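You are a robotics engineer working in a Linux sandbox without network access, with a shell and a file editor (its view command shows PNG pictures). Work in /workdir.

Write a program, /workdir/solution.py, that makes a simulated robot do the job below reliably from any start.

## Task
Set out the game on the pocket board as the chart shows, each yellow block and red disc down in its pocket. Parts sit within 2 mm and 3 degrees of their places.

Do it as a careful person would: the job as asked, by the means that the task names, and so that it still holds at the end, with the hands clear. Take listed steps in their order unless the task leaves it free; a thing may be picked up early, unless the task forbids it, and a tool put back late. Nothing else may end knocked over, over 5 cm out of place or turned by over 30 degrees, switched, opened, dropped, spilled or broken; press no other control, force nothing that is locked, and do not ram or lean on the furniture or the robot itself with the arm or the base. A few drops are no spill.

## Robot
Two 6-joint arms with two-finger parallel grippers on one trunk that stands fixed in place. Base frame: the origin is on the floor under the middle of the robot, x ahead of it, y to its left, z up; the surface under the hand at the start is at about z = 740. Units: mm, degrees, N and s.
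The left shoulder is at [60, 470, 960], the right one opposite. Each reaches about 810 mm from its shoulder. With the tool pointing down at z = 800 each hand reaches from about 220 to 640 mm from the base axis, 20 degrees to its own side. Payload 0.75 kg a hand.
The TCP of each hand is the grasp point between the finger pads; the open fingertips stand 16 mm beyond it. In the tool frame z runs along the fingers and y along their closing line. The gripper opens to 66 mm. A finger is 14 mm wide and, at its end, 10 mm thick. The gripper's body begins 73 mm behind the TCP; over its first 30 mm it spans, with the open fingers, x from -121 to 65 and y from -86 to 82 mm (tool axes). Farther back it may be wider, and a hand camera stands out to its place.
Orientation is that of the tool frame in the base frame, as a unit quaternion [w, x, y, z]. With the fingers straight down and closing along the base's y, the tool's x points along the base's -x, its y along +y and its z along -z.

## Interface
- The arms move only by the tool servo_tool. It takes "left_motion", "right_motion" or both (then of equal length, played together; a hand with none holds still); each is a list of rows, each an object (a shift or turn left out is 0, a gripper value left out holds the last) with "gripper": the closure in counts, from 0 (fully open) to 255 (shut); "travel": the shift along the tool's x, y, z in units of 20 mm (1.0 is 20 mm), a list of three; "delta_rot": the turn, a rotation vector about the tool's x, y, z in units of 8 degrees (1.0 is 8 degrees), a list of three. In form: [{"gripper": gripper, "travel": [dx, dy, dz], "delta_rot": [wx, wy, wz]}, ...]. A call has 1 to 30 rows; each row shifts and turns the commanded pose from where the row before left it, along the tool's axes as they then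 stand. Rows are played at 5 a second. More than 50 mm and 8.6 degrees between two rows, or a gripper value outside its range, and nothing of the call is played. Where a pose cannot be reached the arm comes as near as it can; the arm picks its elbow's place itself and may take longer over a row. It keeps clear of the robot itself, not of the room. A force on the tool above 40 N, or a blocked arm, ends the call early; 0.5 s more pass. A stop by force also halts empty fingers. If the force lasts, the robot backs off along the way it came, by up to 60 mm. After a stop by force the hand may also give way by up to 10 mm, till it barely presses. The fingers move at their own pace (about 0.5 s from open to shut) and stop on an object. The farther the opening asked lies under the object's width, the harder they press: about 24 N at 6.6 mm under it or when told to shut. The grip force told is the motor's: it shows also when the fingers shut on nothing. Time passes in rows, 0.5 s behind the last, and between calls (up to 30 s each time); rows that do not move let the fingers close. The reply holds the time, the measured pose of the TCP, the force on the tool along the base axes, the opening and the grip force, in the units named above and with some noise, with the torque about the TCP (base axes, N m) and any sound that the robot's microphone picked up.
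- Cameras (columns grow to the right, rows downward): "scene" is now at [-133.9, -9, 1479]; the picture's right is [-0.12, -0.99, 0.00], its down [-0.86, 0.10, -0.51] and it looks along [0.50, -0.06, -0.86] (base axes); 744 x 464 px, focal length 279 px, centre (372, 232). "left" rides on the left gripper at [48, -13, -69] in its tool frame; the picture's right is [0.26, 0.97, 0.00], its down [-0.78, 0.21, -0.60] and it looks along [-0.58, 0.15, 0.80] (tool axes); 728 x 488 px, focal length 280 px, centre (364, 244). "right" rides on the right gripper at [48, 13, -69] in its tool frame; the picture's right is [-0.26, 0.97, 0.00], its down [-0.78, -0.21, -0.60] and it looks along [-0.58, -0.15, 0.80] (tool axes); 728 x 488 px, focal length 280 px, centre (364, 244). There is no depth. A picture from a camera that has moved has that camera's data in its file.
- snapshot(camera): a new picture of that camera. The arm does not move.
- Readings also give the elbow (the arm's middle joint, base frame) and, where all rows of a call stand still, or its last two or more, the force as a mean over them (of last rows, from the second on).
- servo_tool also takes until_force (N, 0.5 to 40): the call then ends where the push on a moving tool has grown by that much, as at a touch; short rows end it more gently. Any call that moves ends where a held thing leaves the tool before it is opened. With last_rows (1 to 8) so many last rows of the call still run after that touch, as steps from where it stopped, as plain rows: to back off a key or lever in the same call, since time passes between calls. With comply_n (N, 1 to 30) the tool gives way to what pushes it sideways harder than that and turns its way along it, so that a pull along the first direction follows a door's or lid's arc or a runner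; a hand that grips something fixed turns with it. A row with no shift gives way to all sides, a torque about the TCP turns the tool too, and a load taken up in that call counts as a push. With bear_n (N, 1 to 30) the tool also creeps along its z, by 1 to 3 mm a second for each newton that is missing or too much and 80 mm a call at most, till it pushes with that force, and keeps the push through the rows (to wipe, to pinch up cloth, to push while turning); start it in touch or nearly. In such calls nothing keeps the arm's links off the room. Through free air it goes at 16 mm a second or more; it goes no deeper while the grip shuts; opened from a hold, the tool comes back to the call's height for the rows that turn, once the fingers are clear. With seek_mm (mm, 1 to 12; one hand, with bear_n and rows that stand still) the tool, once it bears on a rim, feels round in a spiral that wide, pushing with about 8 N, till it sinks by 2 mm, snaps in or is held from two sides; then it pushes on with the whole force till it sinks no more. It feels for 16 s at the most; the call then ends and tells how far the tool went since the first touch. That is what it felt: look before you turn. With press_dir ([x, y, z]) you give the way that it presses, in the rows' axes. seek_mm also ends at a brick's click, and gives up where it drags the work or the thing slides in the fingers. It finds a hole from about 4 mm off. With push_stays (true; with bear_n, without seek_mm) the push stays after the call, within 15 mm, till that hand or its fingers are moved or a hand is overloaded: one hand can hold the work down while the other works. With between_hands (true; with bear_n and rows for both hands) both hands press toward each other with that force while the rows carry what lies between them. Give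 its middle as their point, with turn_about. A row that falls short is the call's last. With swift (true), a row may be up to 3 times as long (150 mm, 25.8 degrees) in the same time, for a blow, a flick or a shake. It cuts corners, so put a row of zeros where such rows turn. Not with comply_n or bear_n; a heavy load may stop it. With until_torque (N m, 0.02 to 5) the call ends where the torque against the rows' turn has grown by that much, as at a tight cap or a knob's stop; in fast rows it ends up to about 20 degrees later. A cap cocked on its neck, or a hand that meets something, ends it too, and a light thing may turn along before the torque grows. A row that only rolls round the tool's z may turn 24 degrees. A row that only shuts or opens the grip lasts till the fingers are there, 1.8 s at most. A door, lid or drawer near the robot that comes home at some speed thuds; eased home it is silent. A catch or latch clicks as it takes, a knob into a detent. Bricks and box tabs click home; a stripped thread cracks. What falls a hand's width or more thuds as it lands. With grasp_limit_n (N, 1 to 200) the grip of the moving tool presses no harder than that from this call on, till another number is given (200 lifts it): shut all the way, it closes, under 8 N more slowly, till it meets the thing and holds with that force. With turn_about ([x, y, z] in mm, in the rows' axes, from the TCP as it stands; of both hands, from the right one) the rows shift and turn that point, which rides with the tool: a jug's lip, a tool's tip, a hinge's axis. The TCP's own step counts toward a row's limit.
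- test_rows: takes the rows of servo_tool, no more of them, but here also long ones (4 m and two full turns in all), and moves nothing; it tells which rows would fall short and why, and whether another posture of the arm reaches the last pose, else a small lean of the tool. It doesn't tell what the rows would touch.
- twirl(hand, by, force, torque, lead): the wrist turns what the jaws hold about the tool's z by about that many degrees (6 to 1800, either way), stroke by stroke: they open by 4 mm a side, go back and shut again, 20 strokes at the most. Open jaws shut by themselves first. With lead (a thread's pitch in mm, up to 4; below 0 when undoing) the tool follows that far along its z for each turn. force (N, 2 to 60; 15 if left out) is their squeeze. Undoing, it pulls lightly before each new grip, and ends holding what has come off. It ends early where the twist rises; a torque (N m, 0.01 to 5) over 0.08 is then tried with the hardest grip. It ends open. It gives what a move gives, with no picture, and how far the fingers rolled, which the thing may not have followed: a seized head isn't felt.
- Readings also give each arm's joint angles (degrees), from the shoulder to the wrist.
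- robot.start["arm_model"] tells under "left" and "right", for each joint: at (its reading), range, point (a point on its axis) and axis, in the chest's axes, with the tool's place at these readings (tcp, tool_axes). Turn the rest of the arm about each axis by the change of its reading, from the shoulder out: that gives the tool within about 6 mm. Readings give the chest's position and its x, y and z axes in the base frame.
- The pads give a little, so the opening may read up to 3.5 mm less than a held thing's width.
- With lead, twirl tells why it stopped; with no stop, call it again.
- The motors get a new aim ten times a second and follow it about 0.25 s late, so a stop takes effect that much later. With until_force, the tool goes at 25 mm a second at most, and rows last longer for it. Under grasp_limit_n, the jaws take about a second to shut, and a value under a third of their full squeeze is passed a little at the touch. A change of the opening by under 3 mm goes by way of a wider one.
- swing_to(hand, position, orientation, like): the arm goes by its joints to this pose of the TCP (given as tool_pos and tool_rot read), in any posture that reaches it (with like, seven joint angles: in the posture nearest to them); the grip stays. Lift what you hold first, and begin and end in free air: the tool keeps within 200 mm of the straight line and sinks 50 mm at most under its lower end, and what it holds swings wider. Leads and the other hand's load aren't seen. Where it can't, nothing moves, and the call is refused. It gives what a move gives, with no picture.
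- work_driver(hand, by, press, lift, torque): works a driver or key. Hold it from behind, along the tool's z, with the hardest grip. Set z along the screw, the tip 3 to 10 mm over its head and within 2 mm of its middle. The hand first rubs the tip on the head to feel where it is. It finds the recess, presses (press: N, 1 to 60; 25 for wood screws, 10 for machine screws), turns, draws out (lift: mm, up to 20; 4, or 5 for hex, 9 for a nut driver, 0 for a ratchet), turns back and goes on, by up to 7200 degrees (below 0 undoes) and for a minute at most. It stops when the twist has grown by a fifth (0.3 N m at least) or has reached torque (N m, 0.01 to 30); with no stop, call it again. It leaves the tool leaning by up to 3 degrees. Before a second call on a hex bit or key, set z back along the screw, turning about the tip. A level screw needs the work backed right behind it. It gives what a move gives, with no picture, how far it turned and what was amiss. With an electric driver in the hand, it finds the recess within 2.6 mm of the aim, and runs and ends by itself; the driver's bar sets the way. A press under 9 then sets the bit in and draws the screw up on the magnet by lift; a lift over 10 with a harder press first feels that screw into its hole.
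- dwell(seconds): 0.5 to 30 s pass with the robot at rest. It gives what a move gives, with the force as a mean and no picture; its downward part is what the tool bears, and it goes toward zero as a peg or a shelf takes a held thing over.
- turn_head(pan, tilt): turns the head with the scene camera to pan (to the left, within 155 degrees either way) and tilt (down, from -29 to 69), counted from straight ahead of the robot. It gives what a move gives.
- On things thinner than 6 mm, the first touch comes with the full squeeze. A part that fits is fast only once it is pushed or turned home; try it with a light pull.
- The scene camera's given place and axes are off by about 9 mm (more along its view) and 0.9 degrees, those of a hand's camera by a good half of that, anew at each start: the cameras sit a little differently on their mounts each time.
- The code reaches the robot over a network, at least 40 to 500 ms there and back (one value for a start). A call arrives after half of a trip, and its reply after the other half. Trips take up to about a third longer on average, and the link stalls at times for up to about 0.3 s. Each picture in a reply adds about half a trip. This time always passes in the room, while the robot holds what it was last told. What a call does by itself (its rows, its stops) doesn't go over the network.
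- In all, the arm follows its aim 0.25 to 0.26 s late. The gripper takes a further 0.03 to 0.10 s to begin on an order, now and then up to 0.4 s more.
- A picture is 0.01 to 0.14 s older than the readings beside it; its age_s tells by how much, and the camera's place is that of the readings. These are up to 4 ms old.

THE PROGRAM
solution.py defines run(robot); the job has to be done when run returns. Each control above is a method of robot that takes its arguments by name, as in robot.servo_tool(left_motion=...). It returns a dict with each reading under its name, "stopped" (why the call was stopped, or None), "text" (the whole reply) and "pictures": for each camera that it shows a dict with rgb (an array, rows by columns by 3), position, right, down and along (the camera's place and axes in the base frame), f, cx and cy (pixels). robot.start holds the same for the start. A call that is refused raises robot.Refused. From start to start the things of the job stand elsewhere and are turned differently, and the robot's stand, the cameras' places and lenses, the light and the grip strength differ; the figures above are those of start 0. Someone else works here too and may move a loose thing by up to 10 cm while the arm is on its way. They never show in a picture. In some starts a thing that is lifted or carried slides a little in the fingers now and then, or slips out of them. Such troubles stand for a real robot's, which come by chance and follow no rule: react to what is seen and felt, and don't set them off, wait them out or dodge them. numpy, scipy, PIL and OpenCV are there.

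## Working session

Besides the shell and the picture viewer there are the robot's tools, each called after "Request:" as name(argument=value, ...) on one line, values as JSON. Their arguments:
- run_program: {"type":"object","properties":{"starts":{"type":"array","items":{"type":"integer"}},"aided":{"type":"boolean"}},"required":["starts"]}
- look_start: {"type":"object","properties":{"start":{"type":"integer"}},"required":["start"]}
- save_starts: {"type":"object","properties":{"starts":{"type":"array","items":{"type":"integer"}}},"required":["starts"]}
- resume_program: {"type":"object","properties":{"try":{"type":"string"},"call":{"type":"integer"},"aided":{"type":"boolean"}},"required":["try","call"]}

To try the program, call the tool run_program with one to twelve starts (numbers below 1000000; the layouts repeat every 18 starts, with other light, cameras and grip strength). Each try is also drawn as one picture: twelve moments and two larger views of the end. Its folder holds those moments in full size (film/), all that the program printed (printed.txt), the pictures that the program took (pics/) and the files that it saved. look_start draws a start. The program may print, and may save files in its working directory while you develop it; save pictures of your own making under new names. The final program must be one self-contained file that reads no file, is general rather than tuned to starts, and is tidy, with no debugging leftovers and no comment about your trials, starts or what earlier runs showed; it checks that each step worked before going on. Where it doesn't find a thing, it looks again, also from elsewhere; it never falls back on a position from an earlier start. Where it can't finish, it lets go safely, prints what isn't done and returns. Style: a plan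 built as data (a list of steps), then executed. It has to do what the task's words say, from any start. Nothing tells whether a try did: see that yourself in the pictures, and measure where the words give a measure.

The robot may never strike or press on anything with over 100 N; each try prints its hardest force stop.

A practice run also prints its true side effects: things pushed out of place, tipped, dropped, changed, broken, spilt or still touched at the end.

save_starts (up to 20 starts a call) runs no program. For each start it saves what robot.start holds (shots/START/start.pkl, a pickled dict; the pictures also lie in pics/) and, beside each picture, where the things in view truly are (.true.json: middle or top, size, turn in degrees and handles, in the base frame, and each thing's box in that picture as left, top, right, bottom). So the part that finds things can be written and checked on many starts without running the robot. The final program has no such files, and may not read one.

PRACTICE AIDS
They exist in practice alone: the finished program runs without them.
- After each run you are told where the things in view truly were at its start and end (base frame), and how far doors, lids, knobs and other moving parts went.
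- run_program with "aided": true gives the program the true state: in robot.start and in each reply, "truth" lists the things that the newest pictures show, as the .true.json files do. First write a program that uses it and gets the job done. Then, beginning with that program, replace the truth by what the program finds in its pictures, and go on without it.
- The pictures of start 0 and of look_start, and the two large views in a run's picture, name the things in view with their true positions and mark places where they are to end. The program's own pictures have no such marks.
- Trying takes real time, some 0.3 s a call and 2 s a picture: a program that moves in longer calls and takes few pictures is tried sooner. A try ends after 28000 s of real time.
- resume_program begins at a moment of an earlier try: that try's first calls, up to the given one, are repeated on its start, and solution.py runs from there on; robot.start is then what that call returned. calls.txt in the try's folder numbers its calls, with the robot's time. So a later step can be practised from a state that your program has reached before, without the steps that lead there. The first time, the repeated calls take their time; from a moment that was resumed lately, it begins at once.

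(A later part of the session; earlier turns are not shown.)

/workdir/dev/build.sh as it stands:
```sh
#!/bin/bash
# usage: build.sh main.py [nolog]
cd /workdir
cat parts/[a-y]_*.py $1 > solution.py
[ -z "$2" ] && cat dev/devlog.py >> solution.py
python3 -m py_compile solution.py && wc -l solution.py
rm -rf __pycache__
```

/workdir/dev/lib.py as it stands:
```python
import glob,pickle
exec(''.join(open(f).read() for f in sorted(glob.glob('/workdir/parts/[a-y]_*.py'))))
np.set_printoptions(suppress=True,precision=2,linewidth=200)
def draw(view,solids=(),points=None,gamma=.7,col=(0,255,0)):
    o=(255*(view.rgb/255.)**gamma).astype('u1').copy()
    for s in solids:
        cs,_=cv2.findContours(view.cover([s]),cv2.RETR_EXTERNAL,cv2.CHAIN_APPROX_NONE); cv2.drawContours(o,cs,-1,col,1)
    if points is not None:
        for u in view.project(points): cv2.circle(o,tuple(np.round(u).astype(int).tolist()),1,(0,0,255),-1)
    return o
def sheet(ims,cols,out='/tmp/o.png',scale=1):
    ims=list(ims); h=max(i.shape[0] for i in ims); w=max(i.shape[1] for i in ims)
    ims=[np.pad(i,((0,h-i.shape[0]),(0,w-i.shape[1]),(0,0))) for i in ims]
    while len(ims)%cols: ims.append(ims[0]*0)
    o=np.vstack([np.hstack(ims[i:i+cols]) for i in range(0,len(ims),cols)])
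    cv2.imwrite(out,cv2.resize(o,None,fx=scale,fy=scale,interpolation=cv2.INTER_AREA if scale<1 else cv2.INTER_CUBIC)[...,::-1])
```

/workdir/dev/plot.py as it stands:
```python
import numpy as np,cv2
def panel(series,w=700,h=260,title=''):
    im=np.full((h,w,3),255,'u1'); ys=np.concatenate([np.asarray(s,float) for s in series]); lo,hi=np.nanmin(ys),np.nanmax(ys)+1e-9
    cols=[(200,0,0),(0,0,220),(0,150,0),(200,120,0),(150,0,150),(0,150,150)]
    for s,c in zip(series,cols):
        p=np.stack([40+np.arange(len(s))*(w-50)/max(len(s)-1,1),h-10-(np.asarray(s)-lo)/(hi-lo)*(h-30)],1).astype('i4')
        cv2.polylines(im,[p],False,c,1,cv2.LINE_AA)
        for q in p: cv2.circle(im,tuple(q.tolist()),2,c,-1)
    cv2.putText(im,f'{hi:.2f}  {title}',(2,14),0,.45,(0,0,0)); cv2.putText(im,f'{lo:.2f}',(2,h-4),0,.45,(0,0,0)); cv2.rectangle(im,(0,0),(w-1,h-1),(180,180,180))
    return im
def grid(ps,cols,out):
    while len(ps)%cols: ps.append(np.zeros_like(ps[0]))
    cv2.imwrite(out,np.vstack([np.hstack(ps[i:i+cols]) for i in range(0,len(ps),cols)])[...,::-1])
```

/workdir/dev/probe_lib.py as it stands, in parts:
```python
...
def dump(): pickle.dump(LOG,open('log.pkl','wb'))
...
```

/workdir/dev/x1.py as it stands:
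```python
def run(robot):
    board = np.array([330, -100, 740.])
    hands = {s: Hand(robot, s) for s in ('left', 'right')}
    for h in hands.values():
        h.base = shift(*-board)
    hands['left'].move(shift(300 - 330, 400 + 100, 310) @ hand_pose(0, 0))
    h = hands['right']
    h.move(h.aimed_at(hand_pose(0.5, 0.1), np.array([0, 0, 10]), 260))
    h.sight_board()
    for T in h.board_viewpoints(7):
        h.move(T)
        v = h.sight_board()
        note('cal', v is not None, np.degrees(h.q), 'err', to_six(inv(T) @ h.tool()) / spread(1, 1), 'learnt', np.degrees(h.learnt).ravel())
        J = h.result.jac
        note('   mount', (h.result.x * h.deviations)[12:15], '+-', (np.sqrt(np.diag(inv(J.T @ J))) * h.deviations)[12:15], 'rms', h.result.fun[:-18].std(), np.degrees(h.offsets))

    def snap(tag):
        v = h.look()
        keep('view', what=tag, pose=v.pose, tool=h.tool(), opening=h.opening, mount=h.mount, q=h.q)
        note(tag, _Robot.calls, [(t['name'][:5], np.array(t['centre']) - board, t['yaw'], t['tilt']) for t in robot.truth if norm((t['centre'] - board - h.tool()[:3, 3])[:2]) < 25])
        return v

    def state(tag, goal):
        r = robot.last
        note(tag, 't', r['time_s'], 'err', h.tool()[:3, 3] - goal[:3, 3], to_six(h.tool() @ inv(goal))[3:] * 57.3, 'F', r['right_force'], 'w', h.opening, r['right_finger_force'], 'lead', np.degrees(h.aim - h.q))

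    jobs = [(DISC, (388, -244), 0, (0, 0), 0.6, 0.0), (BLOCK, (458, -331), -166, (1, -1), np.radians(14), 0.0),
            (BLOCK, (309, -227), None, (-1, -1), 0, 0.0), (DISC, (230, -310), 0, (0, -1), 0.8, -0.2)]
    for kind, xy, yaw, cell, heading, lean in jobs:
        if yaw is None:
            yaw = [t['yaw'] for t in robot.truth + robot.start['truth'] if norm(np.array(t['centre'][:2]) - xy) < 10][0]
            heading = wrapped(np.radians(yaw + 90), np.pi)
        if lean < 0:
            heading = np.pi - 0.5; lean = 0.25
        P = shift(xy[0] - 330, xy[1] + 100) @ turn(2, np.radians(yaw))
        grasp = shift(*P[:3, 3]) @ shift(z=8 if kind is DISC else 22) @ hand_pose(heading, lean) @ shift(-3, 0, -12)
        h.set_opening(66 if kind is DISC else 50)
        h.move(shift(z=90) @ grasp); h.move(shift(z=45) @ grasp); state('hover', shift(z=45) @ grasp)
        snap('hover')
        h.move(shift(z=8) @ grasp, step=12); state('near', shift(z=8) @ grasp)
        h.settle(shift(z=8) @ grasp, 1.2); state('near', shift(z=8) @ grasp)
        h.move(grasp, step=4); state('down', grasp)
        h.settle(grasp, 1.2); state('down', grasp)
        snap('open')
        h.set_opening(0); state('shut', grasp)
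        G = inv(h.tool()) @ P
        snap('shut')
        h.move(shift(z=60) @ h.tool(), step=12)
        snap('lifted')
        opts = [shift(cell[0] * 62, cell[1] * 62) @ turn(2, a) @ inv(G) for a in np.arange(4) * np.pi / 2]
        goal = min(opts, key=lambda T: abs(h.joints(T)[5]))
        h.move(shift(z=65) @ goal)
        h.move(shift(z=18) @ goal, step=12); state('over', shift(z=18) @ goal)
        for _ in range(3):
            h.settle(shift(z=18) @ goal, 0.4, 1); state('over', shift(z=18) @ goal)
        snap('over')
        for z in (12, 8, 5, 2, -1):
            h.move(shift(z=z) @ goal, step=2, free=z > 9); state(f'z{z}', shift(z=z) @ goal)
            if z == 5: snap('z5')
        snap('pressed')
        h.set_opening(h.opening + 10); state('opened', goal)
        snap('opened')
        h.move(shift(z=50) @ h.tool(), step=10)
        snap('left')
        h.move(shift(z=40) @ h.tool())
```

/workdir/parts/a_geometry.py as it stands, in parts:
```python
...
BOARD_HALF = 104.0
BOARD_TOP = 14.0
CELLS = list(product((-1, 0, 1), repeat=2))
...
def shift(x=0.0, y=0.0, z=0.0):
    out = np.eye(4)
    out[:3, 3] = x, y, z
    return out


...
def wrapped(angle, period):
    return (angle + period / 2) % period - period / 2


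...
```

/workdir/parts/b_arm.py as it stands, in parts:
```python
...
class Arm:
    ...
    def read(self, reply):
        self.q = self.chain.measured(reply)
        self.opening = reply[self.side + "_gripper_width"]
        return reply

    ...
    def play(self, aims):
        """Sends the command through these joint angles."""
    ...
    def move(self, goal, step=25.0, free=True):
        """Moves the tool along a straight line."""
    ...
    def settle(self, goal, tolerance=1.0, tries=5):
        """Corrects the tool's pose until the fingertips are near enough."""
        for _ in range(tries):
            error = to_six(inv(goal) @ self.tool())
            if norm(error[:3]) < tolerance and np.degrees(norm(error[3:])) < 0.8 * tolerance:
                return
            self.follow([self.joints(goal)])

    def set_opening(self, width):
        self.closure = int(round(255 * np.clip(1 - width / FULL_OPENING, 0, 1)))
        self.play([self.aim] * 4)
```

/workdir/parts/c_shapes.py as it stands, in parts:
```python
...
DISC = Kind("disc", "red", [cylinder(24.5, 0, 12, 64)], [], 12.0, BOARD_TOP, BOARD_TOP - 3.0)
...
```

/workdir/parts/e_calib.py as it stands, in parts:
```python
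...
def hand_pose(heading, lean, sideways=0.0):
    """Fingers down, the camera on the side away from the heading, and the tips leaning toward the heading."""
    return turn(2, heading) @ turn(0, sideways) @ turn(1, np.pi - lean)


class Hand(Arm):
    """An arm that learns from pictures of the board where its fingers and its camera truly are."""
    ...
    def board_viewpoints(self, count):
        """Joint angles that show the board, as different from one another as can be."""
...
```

View /tmp/o.png

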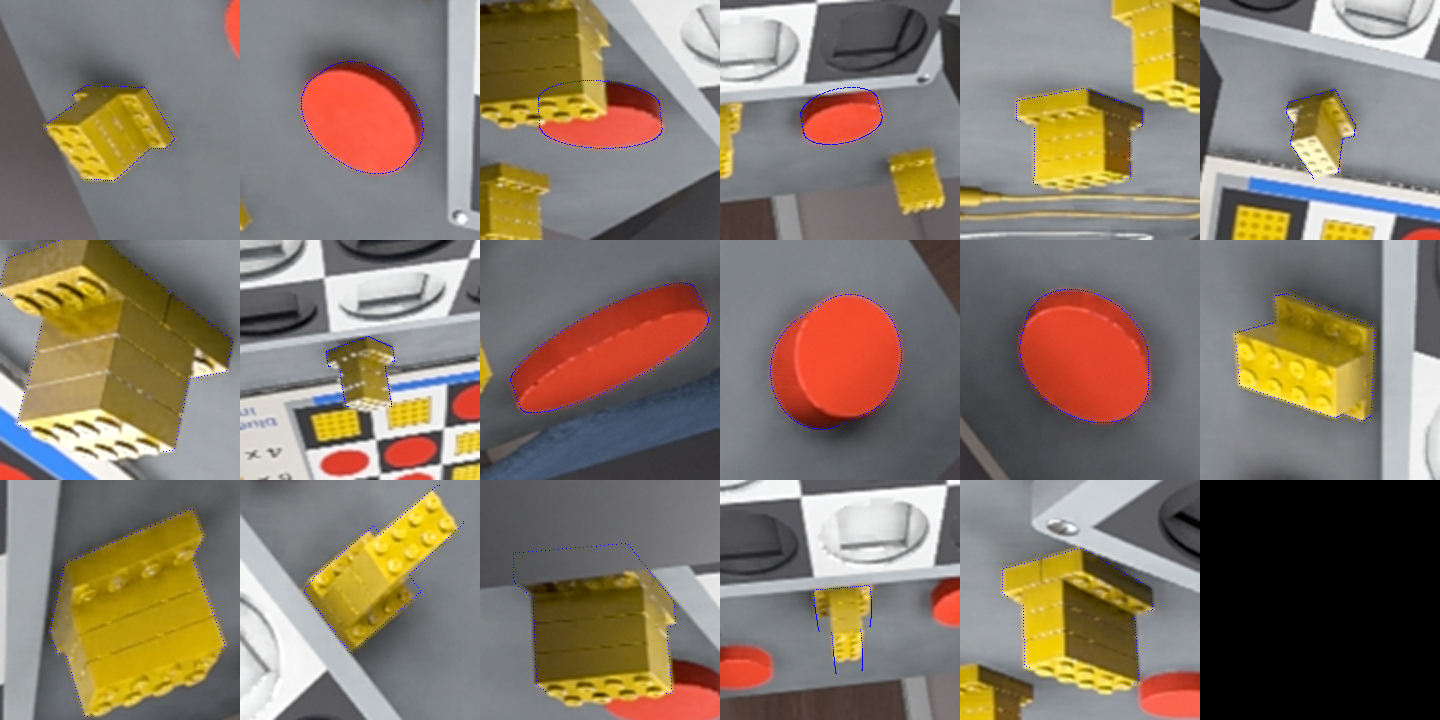

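```bash
cd /workdir; sed -i 's/^BOARD_TOP = 14.0/BOARD_TOP = 13.0/' parts/a_geometry.py; python3 - <<'EOF'
s=open('dev/x1.py').read()
s=s.replace("[330, -100, 740.]","[327, -100, 740.]").replace("xy[0] - 330","xy[0] - 327")
s=s.replace("(0, 0), 0.6, 0.0)","(0, 0), 1.5, 0.0)")
s=s.replace("heading = wrapped(np.radians(yaw + 90), np.pi)","heading = np.radians(yaw)")
s=s.replace("np.radians(14), 0.0)","np.radians(104), 0.0)")
s=s.replace("h.move(grasp, step=4); state('down', grasp)\n        h.settle(grasp, 1.2); state('down', grasp)","h.move(grasp, step=4, free=False); state('down', grasp)")
s=s.replace("h.set_opening(66 if kind is DISC else 50)","h.set_opening(64 if kind is DISC else 48 if xy[0] > 400 else 34)")
s=s.replace("z=18","z=21").replace("for z in (12, 8, 5, 2, -1):","for z in ((15, 11, 8, 6) if kind is DISC else (15, 11, 8, 5, 3)):").replace("z > 9","z > 12").replace("if z == 5: snap('z5')","")
s=s.replace("board_viewpoints(7)","board_viewpoints(5)")
open('dev/x1.py','w').write(s)
EOF
dev/build.sh dev/x1.py
```

```text
706 solution.py
```

Request:
run_program(starts=[0], aided=true)

```text
start 0: the program ran to its end; ended at 225 s after 131 calls; force stops 0; side effects: none; picture: runs/008_start0/film.png
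truly, at the start (base frame, mm): glued block middle [458.0, -331.0, 759.0], turned -166.0 degrees; thick disc middle [388.0, -244.0, 746.0], turned 50.0 degrees; glued block middle [381.0, 162.0, 759.0], turned 64.0 degrees; glued block middle [487.0, -113.0, 759.0], turned 36.0 degrees; thick disc middle [230.0, -310.0, 746.0], turned 17.0 degrees; thick disc middle [477.0, 95.0, 746.0], turned -68.0 degrees; thick disc middle [301.0, 117.0, 746.0], turned 173.0 degrees; glued block middle [309.0, -227.0, 759.0], turned 87.0 degrees; glued block middle [396.0, 43.0, 759.0], turned -17.0 degrees; game chart middle [646.0, -114.0, 786.0], turned -88.0 degrees; yellow plug middle [381.0, 335.0, 746.0], turned -90.0 degrees; yellow lead middle [271.0, 365.0, 743.0]; yellow plug middle [381.0, 395.0, 746.0], turned -90.0 degrees
truly, at the end (base frame, mm): glued block middle [389.0, -161.0, 766.0], turned 90.0 degrees; thick disc middle [335.0, -98.0, 759.0], turned 49.0 degrees; glued block middle [381.0, 162.0, 759.0], turned 64.0 degrees; glued block middle [487.0, -113.0, 759.0], turned 36.0 degrees; thick disc middle [331.0, -160.0, 758.0], turned -73.0 degrees; thick disc middle [477.0, 95.0, 746.0], turned -68.0 degrees; thick disc middle [301.0, 117.0, 746.0], turned 173.0 degrees; glued block middle [266.0, -162.0, 766.0], turned 90.0 degrees; glued block middle [396.0, 43.0, 759.0], turned -17.0 degrees; yellow lead middle [271.0, 365.0, 743.0]; yellow plug middle [381.0, 395.0, 746.0], turned -90.0 degrees; yellow plug middle [381.0, 335.0, 746.0], turned -90.0 degrees; game chart middle [646.0, -114.0, 786.0], turned -88.0 degrees
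```

```bash
cd /workdir; tail -n +9 runs/008_start0/notes.txt | sed 's/array//; s/ lead.*//'
```

```text
cal True [ 67.29  58.12  35.99 -18.01 108.35 140.1 ] err [-3.44  3.53 -1.48 -0.15 -0.2  -0.23] learnt [ 0.02  0.08 -0.65  0.43 -0.01  0.14  0.21  0.31  0.08  0.29  0.39 -0.22]
   mount [ 0.23  2.27 -1.86] +- [0.3  0.52 0.39] rms 0.6238399004712251 [ 0.13 -0.44  0.06 -1.39  1.37 -0.29]
hover t 65.3 err [-1.8  -0.23 -2.02] [-0.03  0.57 -0.14] F [-0.1, 0.9, 1.7] w 66.0 0.1
hover 20 [('thick', ([  61., -144.,    6.]), 50.0, 0)]
near t 67.3 err [-1.49  1.44 -0.39] [ 0.21  0.31 -0.16] F [0.2, 1.2, 0.9] w 66.0 0.0
near t 68.3 err [-0.64  0.69 -0.35] [ 0.4  -0.01 -0.57] F [2.5, 2.0, -3.0] w 66.0 0.1
down t 69.9 err [4.99 6.35 4.1 ] [ 0.7  -0.9   0.05] F [-1.0, -1.1, 0.8] w 66.0 0.1
open 24 [('thick', ([  61., -144.,    6.]), 50.0, 0)]
shut t 71.7 err [5.73 7.09 4.25] [ 0.83 -0.89  0.14] F [-1.0, 0.3, 3.1] w 47.4 23.2
shut 26 [('thick', ([  68., -145.,    6.]), 49.0, 0)]
lifted 28 [('thick', ([  72., -141.,   71.]), 49.0, 1)]
over t 79.1 err [-0.2  -1.22 -0.35] [-0.2   0.03 -0.11] F [-0.1, 1.1, 1.7] w 47.4 24.5
over t 80.1 err [1.99 1.19 0.54] [ 0.13 -0.29 -0.09] F [-2.1, -2.6, 0.6] w 47.4 24.1
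over t 81.1 err [-1.3  -1.29 -0.72] [-0.32  0.48 -0.14] F [2.6, 4.1, -1.9] w 47.4 24.0
over t 82.1 err [-0.   -0.9  -0.67] [-0.24  0.04 -0.02] F [2.6, 3.6, -1.4] w 47.4 23.9
over 34 [('thick', ([ 7., -2., 27.]), 49.0, 0)]
z15 t 84.1 err [1.64 0.76 1.81] [ 0.17 -0.35  0.02] F [-1.1, -2.1, 1.2] w 47.4 24.0
z11 t 85.9 err [0.6  0.22 1.63] [ 0.27 -0.22 -0.12] F [-0.1, -1.3, 6.6] w 47.4 24.3
z8 t 87.5 err [1.85 2.   4.62] [ 0.54 -0.4  -0.13] F [-3.1, -2.7, 7.8] w 47.4 24.3
z6 t 89.5 err [2.44 2.91 6.32] [ 0.74 -0.55 -0.11] F [-0.5, -0.6, 16.2] w 47.2 23.7
pressed 39 [('thick', ([ 9.,  2., 19.]), 49.0, 1)]
opened t 91.9 err [ 2.33  2.88 12.77] [ 0.67 -0.49 -0.11] F [-1.5, -1.4, 0.0] w 57.2 0.0
opened 41 [('thick', ([ 8.,  2., 19.]), 49.0, 12)]
left 43 [('thick', ([ 8.,  2., 19.]), 49.0, 12)]
hover t 103.3 err [-1.1   1.81  0.36] [ 0.74  0.32 -0.04] F [0.5, 0.8, 1.5] w 47.9 0.0
hover 48 [('glued', ([ 131., -231.,   19.]), -166.0, 0)]
near t 105.3 err [ 0.59 -0.17 -0.59] [ 0.47  0.16 -0.21] F [0.4, -0.5, 0.0] w 47.9 0.1
near t 105.3 err [ 0.59 -0.17 -0.59] [ 0.47  0.16 -0.21] F [0.4, -0.5, 0.0] w 47.9 0.1
down t 106.9 err [ 0.8  -2.33 -0.13] [-0.24  0.07 -0.15] F [1.2, 0.0, 1.7] w 47.9 0.1
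open 51 [('glued', ([ 131., -231.,   19.]), -166.0, 0)]
shut t 108.7 err [ 0.82 -2.4  -0.48] [-0.19  0.08 -0.22] F [0.9, -0.3, 8.2] w 30.4 24.0
shut 53 [('glued', ([ 132., -231.,   19.]), -166.0, 0)]
lifted 55 [('glued', ([ 133., -229.,   78.]), -165.0, 1)]
over t 121.3 err [ 0.56 -1.15 -0.85] [-0.17 -0.14 -0.24] F [0.5, 0.2, 0.7] w 30.4 23.6
over t 122.3 err [1.5  0.11 1.06] [-0.17 -0.11  0.14] F [0.0, 0.0, -3.7] w 30.4 23.8
over t 123.4 err [1.85 0.   1.44] [-0.08 -0.3   0.21] F [3.2, 2.2, -2.2] w 30.4 23.9
over t 124.4 err [ 0.07 -0.56  0.11] [ 0.03 -0.09 -0.09] F [0.5, 0.0, 1.1] w 30.4 24.1
over 62 [('glued', ([ 63., -63.,  40.]), 90.0, 0)]
z15 t 126.3 err [ 0.14  0.31 -0.33] [-0.03  0.24  0.15] F [-2.3, -1.1, 1.3] w 30.4 24.0
z11 t 127.9 err [ 1.71 -0.21  0.93] [-0.28 -0.4   0.16] F [-0.7, 0.3, 2.0] w 30.4 23.4
z8 t 129.5 err [0.97 0.39 1.09] [ 0.25 -0.19  0.18] F [1.1, 0.8, 4.4] w 30.4 23.9
z5 t 131.2 err [1.9  0.84 3.61] [ 0.05 -0.93  0.19] F [-0.7, -0.9, 12.8] w 30.4 24.4
z3 t 133.0 err [2.14 0.97 5.74] [ 0.14 -0.54  0.16] F [-4.5, -3.6, 9.7] w 30.4 23.5
pressed 68 [('glued', ([ 66., -61.,  28.]), 90.0, 0)]
opened t 134.7 err [0.61 0.47 4.66] [-0.02 -0.07 -0.04] F [-0.8, -0.8, 0.6] w 40.5 0.1
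opened 70 [('glued', ([ 62., -61.,  26.]), 90.0, 10)]
left 72 [('glued', ([ 62., -61.,  26.]), 90.0, 10)]
hover t 147.3 err [-0.12  1.38 -0.1 ] [-0.03 -0.2  -0.23] F [0.4, 0.5, 0.9] w 33.9 0.1
hover 77 [('glued', ([ -18., -127.,   19.]), 87.0, 0)]
near t 149.3 err [-0.16  0.98 -0.25] [ 0.12 -0.06 -0.09] F [-0.5, -0.1, 0.5] w 33.9 0.1
near t 149.3 err [-0.16  0.98 -0.25] [ 0.12 -0.06 -0.09] F [-0.5, -0.1, 0.5] w 33.9 0.1
down t 150.9 err [-0.3  -1.14  0.46] [-0.35 -0.02 -0.05] F [-1.0, -0.3, 1.8] w 33.9 0.1
open 80 [('glued', ([ -18., -127.,   19.]), 87.0, 0)]
shut t 152.7 err [ 0.31 -0.41  0.07] [-0.16 -0.28  0.08] F [0.2, 1.3, 5.0] w 14.6 24.3
shut 82 [('glued', ([ -16., -127.,   19.]), 87.0, 0)]
lifted 84 [('glued', ([ -15., -126.,   80.]), 87.0, 0)]
over t 159.4 err [ 0.12 -2.16 -1.18] [-0.56  0.06 -0.07] F [-0.1, 0.2, 1.4] w 14.6 23.9
over t 160.5 err [1.3  0.8  0.58] [ 0.16 -0.24 -0.27] F [0.6, -0.1, -3.0] w 14.6 24.5
over t 161.5 err [-0.6  -2.19 -1.21] [-0.23 -0.02  0.01] F [0.7, 1.0, 0.7] w 14.6 24.2
over t 162.5 err [-1.16 -1.82 -1.1 ] [-0.19  0.14 -0.09] F [-1.2, -1.9, 1.5] w 14.6 24.1
over 90 [('glued', ([-62., -63.,  39.]), 90.0, 0)]
z15 t 164.4 err [1.45 1.13 1.78] [ 0.34 -0.04  0.  ] F [-1.5, -2.4, 0.4] w 14.6 23.8
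z11 t 166.2 err [2.03 1.   1.33] [ 0.28 -0.17 -0.05] F [0.5, 0.4, 1.9] w 14.6 24.4
z8 t 168.1 err [1.46 0.65 0.8 ] [ 0.23 -0.11 -0.03] F [0.1, -0.1, 5.6] w 14.6 24.0
z5 t 169.7 err [1.46 0.78 3.61] [ 0.28 -0.16 -0.07] F [-2.2, -2.2, 11.9] w 14.6 24.2
z3 t 171.5 err [1.37 0.91 5.35] [ 0.29 -0.19  0.04] F [-2.7, -3.2, 16.1] w 14.6 24.4
pressed 96 [('glued', ([-59., -61.,  28.]), 90.0, 1)]
opened t 174.1 err [1.26 1.22 8.48] [ 0.38 -0.24  0.02] F [-0.1, 0.0, 1.0] w 24.9 0.0
opened 98 [('glued', ([-61., -62.,  26.]), 90.0, 9)]
left 100 [('glued', ([-61., -62.,  26.]), 90.0, 10)]
hover t 187.3 err [ 0.77 -1.51 -0.73] [0.24 0.27 0.14] F [1.3, 0.1, 1.2] w 63.6 0.1
hover 105 [('thick', ([ -97., -210.,    6.]), 17.0, 0)]
near t 189.3 err [-0.69 -1.53 -0.59] [-0.22  0.36 -0.31] F [0.8, 0.2, 1.2] w 63.6 0.0
near t 192.3 err [ 0.27 -0.96  0.3 ] [-0.04 -0.02  0.36] F [1.5, 1.4, -1.6] w 63.6 0.0
down t 194.1 err [-0.02  1.05 -0.01] [-0.06  0.16  0.15] F [-1.3, -0.5, 0.9] w 63.6 0.1
open 111 [('thick', ([ -97., -210.,    6.]), 17.0, 0)]
shut t 195.9 err [ 0.68  1.79 -0.14] [-0.08 -0.06  0.16] F [-1.3, -1.1, 0.4] w 48.0 24.2
shut 113 [('thick', ([ -95., -208.,    6.]), 17.0, 0)]
lifted 115 [('thick', ([ -94., -207.,   66.]), 17.0, 1)]
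over t 207.1 err [-1.    0.1  -0.59] [-0.17  0.13 -0.25] F [-2.0, -0.9, 0.6] w 48.0 23.8
over t 208.1 err [1.1  1.09 0.47] [-0.04 -0.15  0.03] F [0.9, 0.6, -2.8] w 48.0 23.6
over t 209.1 err [-2.18 -2.97 -2.28] [-0.37  0.34  0.27] F [2.2, 2.8, -1.4] w 48.0 23.9
over t 210.1 err [0.35 1.6  0.65] [ 0.17 -0.06  0.  ] F [0.8, 0.0, -2.7] w 48.0 24.6
over 121 [('thick', ([  3., -60.,  28.]), -73.0, 0)]
z15 t 212.2 err [-2.15 -0.32 -1.03] [0.06 0.12 0.08] F [0.7, 0.0, 0.1] w 48.0 23.8
z11 t 213.8 err [-0.3   0.16  1.65] [ 0.17  0.24 -0.05] F [-2.3, -1.8, 6.0] w 48.0 24.3
z8 t 215.4 err [1.14 1.5  4.53] [ 0.46 -0.09 -0.15] F [-3.0, -4.5, 11.6] w 48.0 23.8
z6 t 217.5 err [1.93 2.21 6.12] [ 0.65 -0.46 -0.01] F [-1.0, -2.5, 15.3] w 48.0 24.4
pressed 126 [('thick', ([  5., -60.,  19.]), -73.0, 1)]
opened t 220.5 err [ 1.35  2.84 12.52] [ 0.96 -0.21  0.06] F [0.8, 0.4, 0.8] w 58.2 0.0
opened 128 [('thick', ([  4., -60.,  18.]), -73.0, 7)]
left 130 [('thick', ([  4., -60.,  18.]), -73.0, 7)]
```

```bash
cd /workdir; cat > dev/u5.py <<'EOF'
exec(open('/workdir/dev/lib.py').read())
L=pickle.load(open('/workdir/runs/008_start0/log.pkl','rb'))
ims=[]
for i,d in enumerate(L):
    if d['tag']=='view' and d['what'] in('over','pressed','left'):
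        p=L[i-1]['reply']['pictures']['right']; ims.append(p['rgb'][:340,120:600])
sheet(ims,3)
EOF
python3 dev/u5.py
```

```text
(no output)
```

View /tmp/o.png

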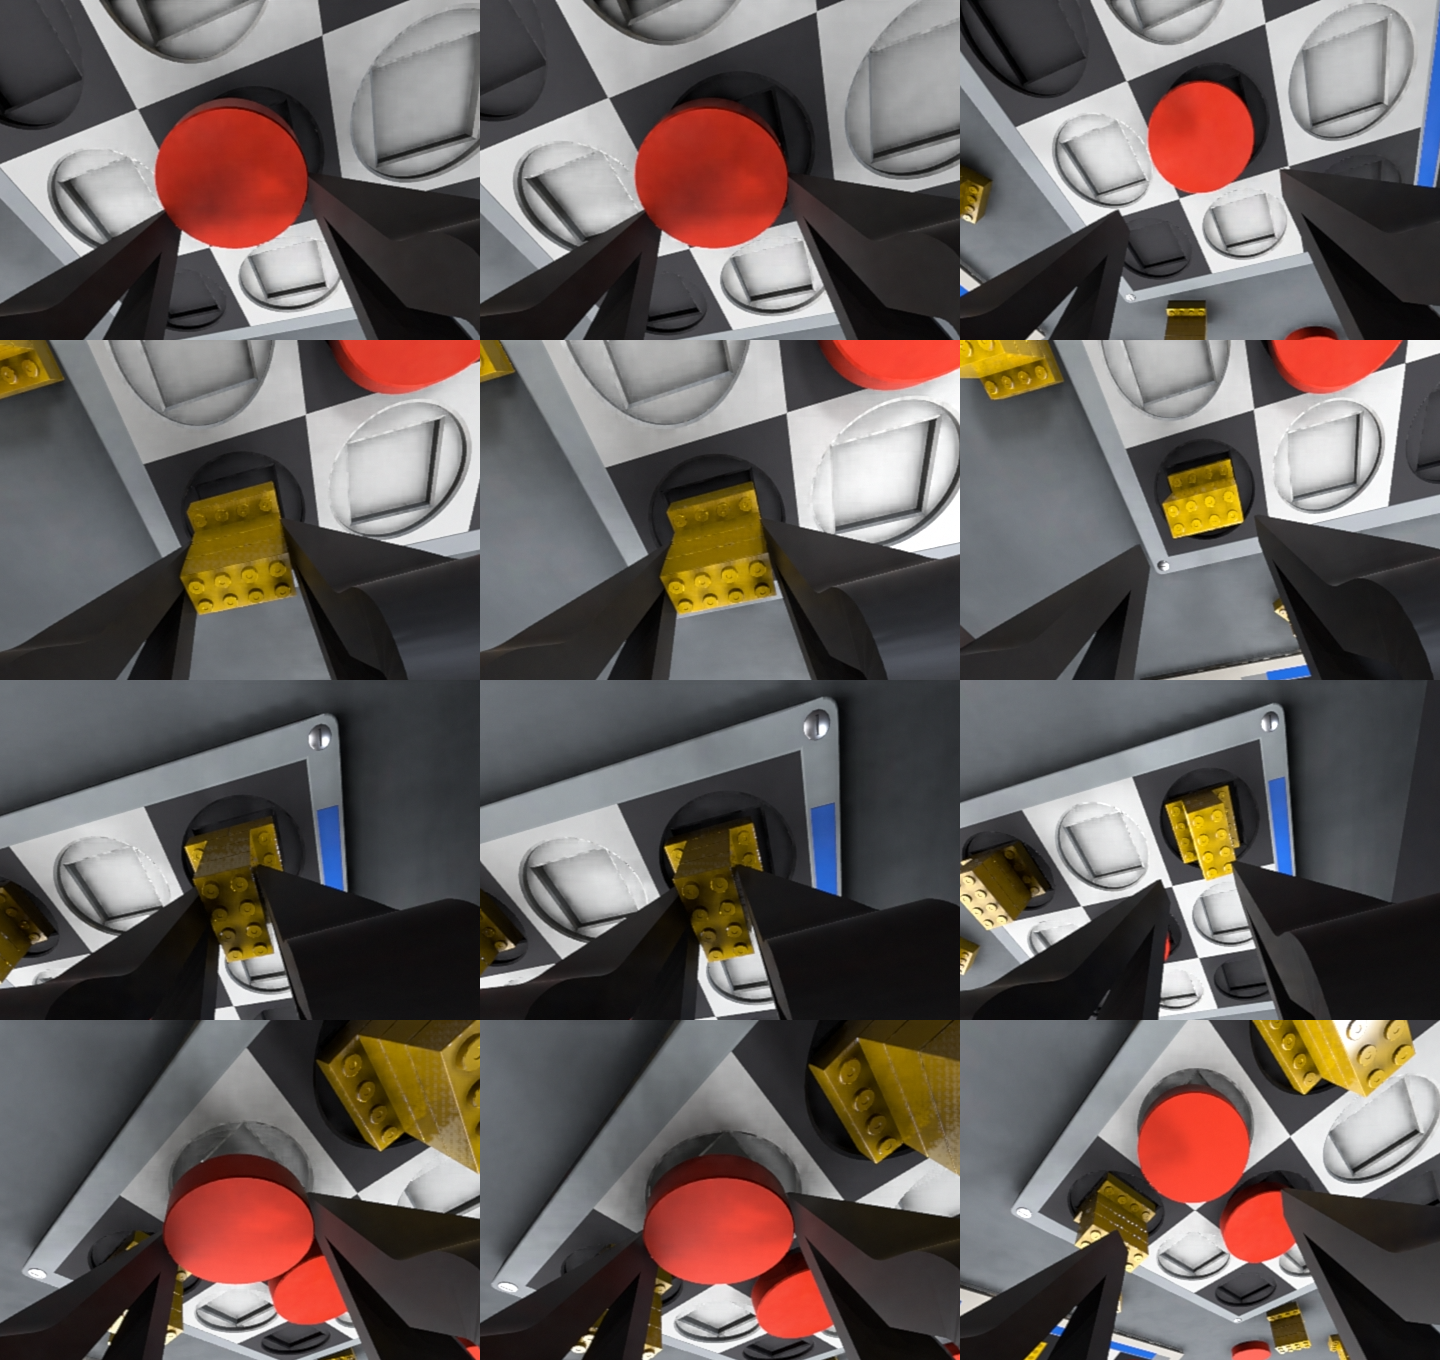

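```bash
cd /workdir; cat > dev/x2.py <<'EOF'

def run(robot):
    h = Hand(robot, 'right')
    h.base = shift(0, 0, -740)
    rng = np.random.default_rng(1)
    out = []
    for pos, head, lean in (((400, -130, 110), 0.8, 0.0), ((470, 0, 110), 0.8, 0.3)):
        T = shift(*pos) @ hand_pose(head, lean)
        h.move(shift(z=40) @ T); h.move(T)
        h.set_opening(45)
        for j in range(5):
            # slow staircase of one joint's command, out and back
            size = np.radians([0.05, 0.15, 0.1, 0.06, 0.06][j])
            for sign, n in ((1, 9), (-1, 17), (1, 13)) if j != 1 else ((-1, 14), (1, 15)):
                for k in range(n):
                    a = h.aim.copy(); a[j] += sign * size
                    h.play([a])
                    out.append((pos[0], j, h.aim.copy(), h.q.copy()))
    _pickle.dump(out, open('stair.pkl', 'wb'))
EOF
dev/build.sh dev/x2.py
```

```text
660 solution.py
```

Request:
run_program(starts=[0])

```text
start 0: the program ran to its end; ended at 310 s after 376 calls; force stops 0; side effects: none; picture: runs/009_start0/film.png
truly, at the start (base frame, mm): glued block middle [458.0, -331.0, 759.0], turned -166.0 degrees; thick disc middle [388.0, -244.0, 746.0], turned 50.0 degrees; glued block middle [381.0, 162.0, 759.0], turned 64.0 degrees; glued block middle [487.0, -113.0, 759.0], turned 36.0 degrees; thick disc middle [230.0, -310.0, 746.0], turned 17.0 degrees; thick disc middle [477.0, 95.0, 746.0], turned -68.0 degrees; thick disc middle [301.0, 117.0, 746.0], turned 173.0 degrees; glued block middle [309.0, -227.0, 759.0], turned 87.0 degrees; glued block middle [396.0, 43.0, 759.0], turned -17.0 degrees; game chart middle [646.0, -114.0, 786.0], turned -88.0 degrees; yellow plug middle [381.0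, 335.0, 746.0], turned -90.0 degrees; yellow lead middle [271.0, 365.0, 743.0]; yellow plug middle [381.0, 395.0, 746.0], turned -90.0 degrees
truly, at the end (base frame, mm): glued block middle [458.0, -331.0, 759.0], turned -166.0 degrees; thick disc middle [388.0, -244.0, 746.0], turned 50.0 degrees; glued block middle [381.0, 162.0, 759.0], turned 64.0 degrees; glued block middle [487.0, -113.0, 759.0], turned 36.0 degrees; thick disc middle [230.0, -310.0, 746.0], turned 17.0 degrees; thick disc middle [477.0, 95.0, 746.0], turned -68.0 degrees; thick disc middle [301.0, 117.0, 746.0], turned 173.0 degrees; glued block middle [309.0, -227.0, 759.0], turned 87.0 degrees; glued block middle [396.0, 43.0, 759.0], turned -17.0 degrees; game chart middle [646.0, -114.0, 786.0], turned -88.0 degrees; yellow plug middle [381.0, 335.0, 746.0], turned -90.0 degrees; yellow plug middle [381.0, 395.0, 746.0], turned -90.0 degrees; yellow lead middle [271.0, 365.0, 743.0]
```

```bash
cd /workdir/dev; python3 - <<'EOF'
import pickle,numpy as np
from plot import *
o=pickle.load(open('/workdir/runs/009_start0/stair.pkl','rb'))
ps=[]
for j in range(5):
    for x in (400,470):
        A=np.degrees([a for p,k,a,q in o if p==x and k==j]); Q=np.degrees([q for p,k,a,q in o if p==x and k==j])
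        ps.append(panel([A[:,j]-Q[0,j],Q[:,j]-Q[0,j]]+[Q[:,k]-Q[0,k] for k in range(5) if k!=j],title=f'x{x} joint{j}'))
grid(ps,2,'/tmp/o.png')
EOF
```

```text
(no output)
```

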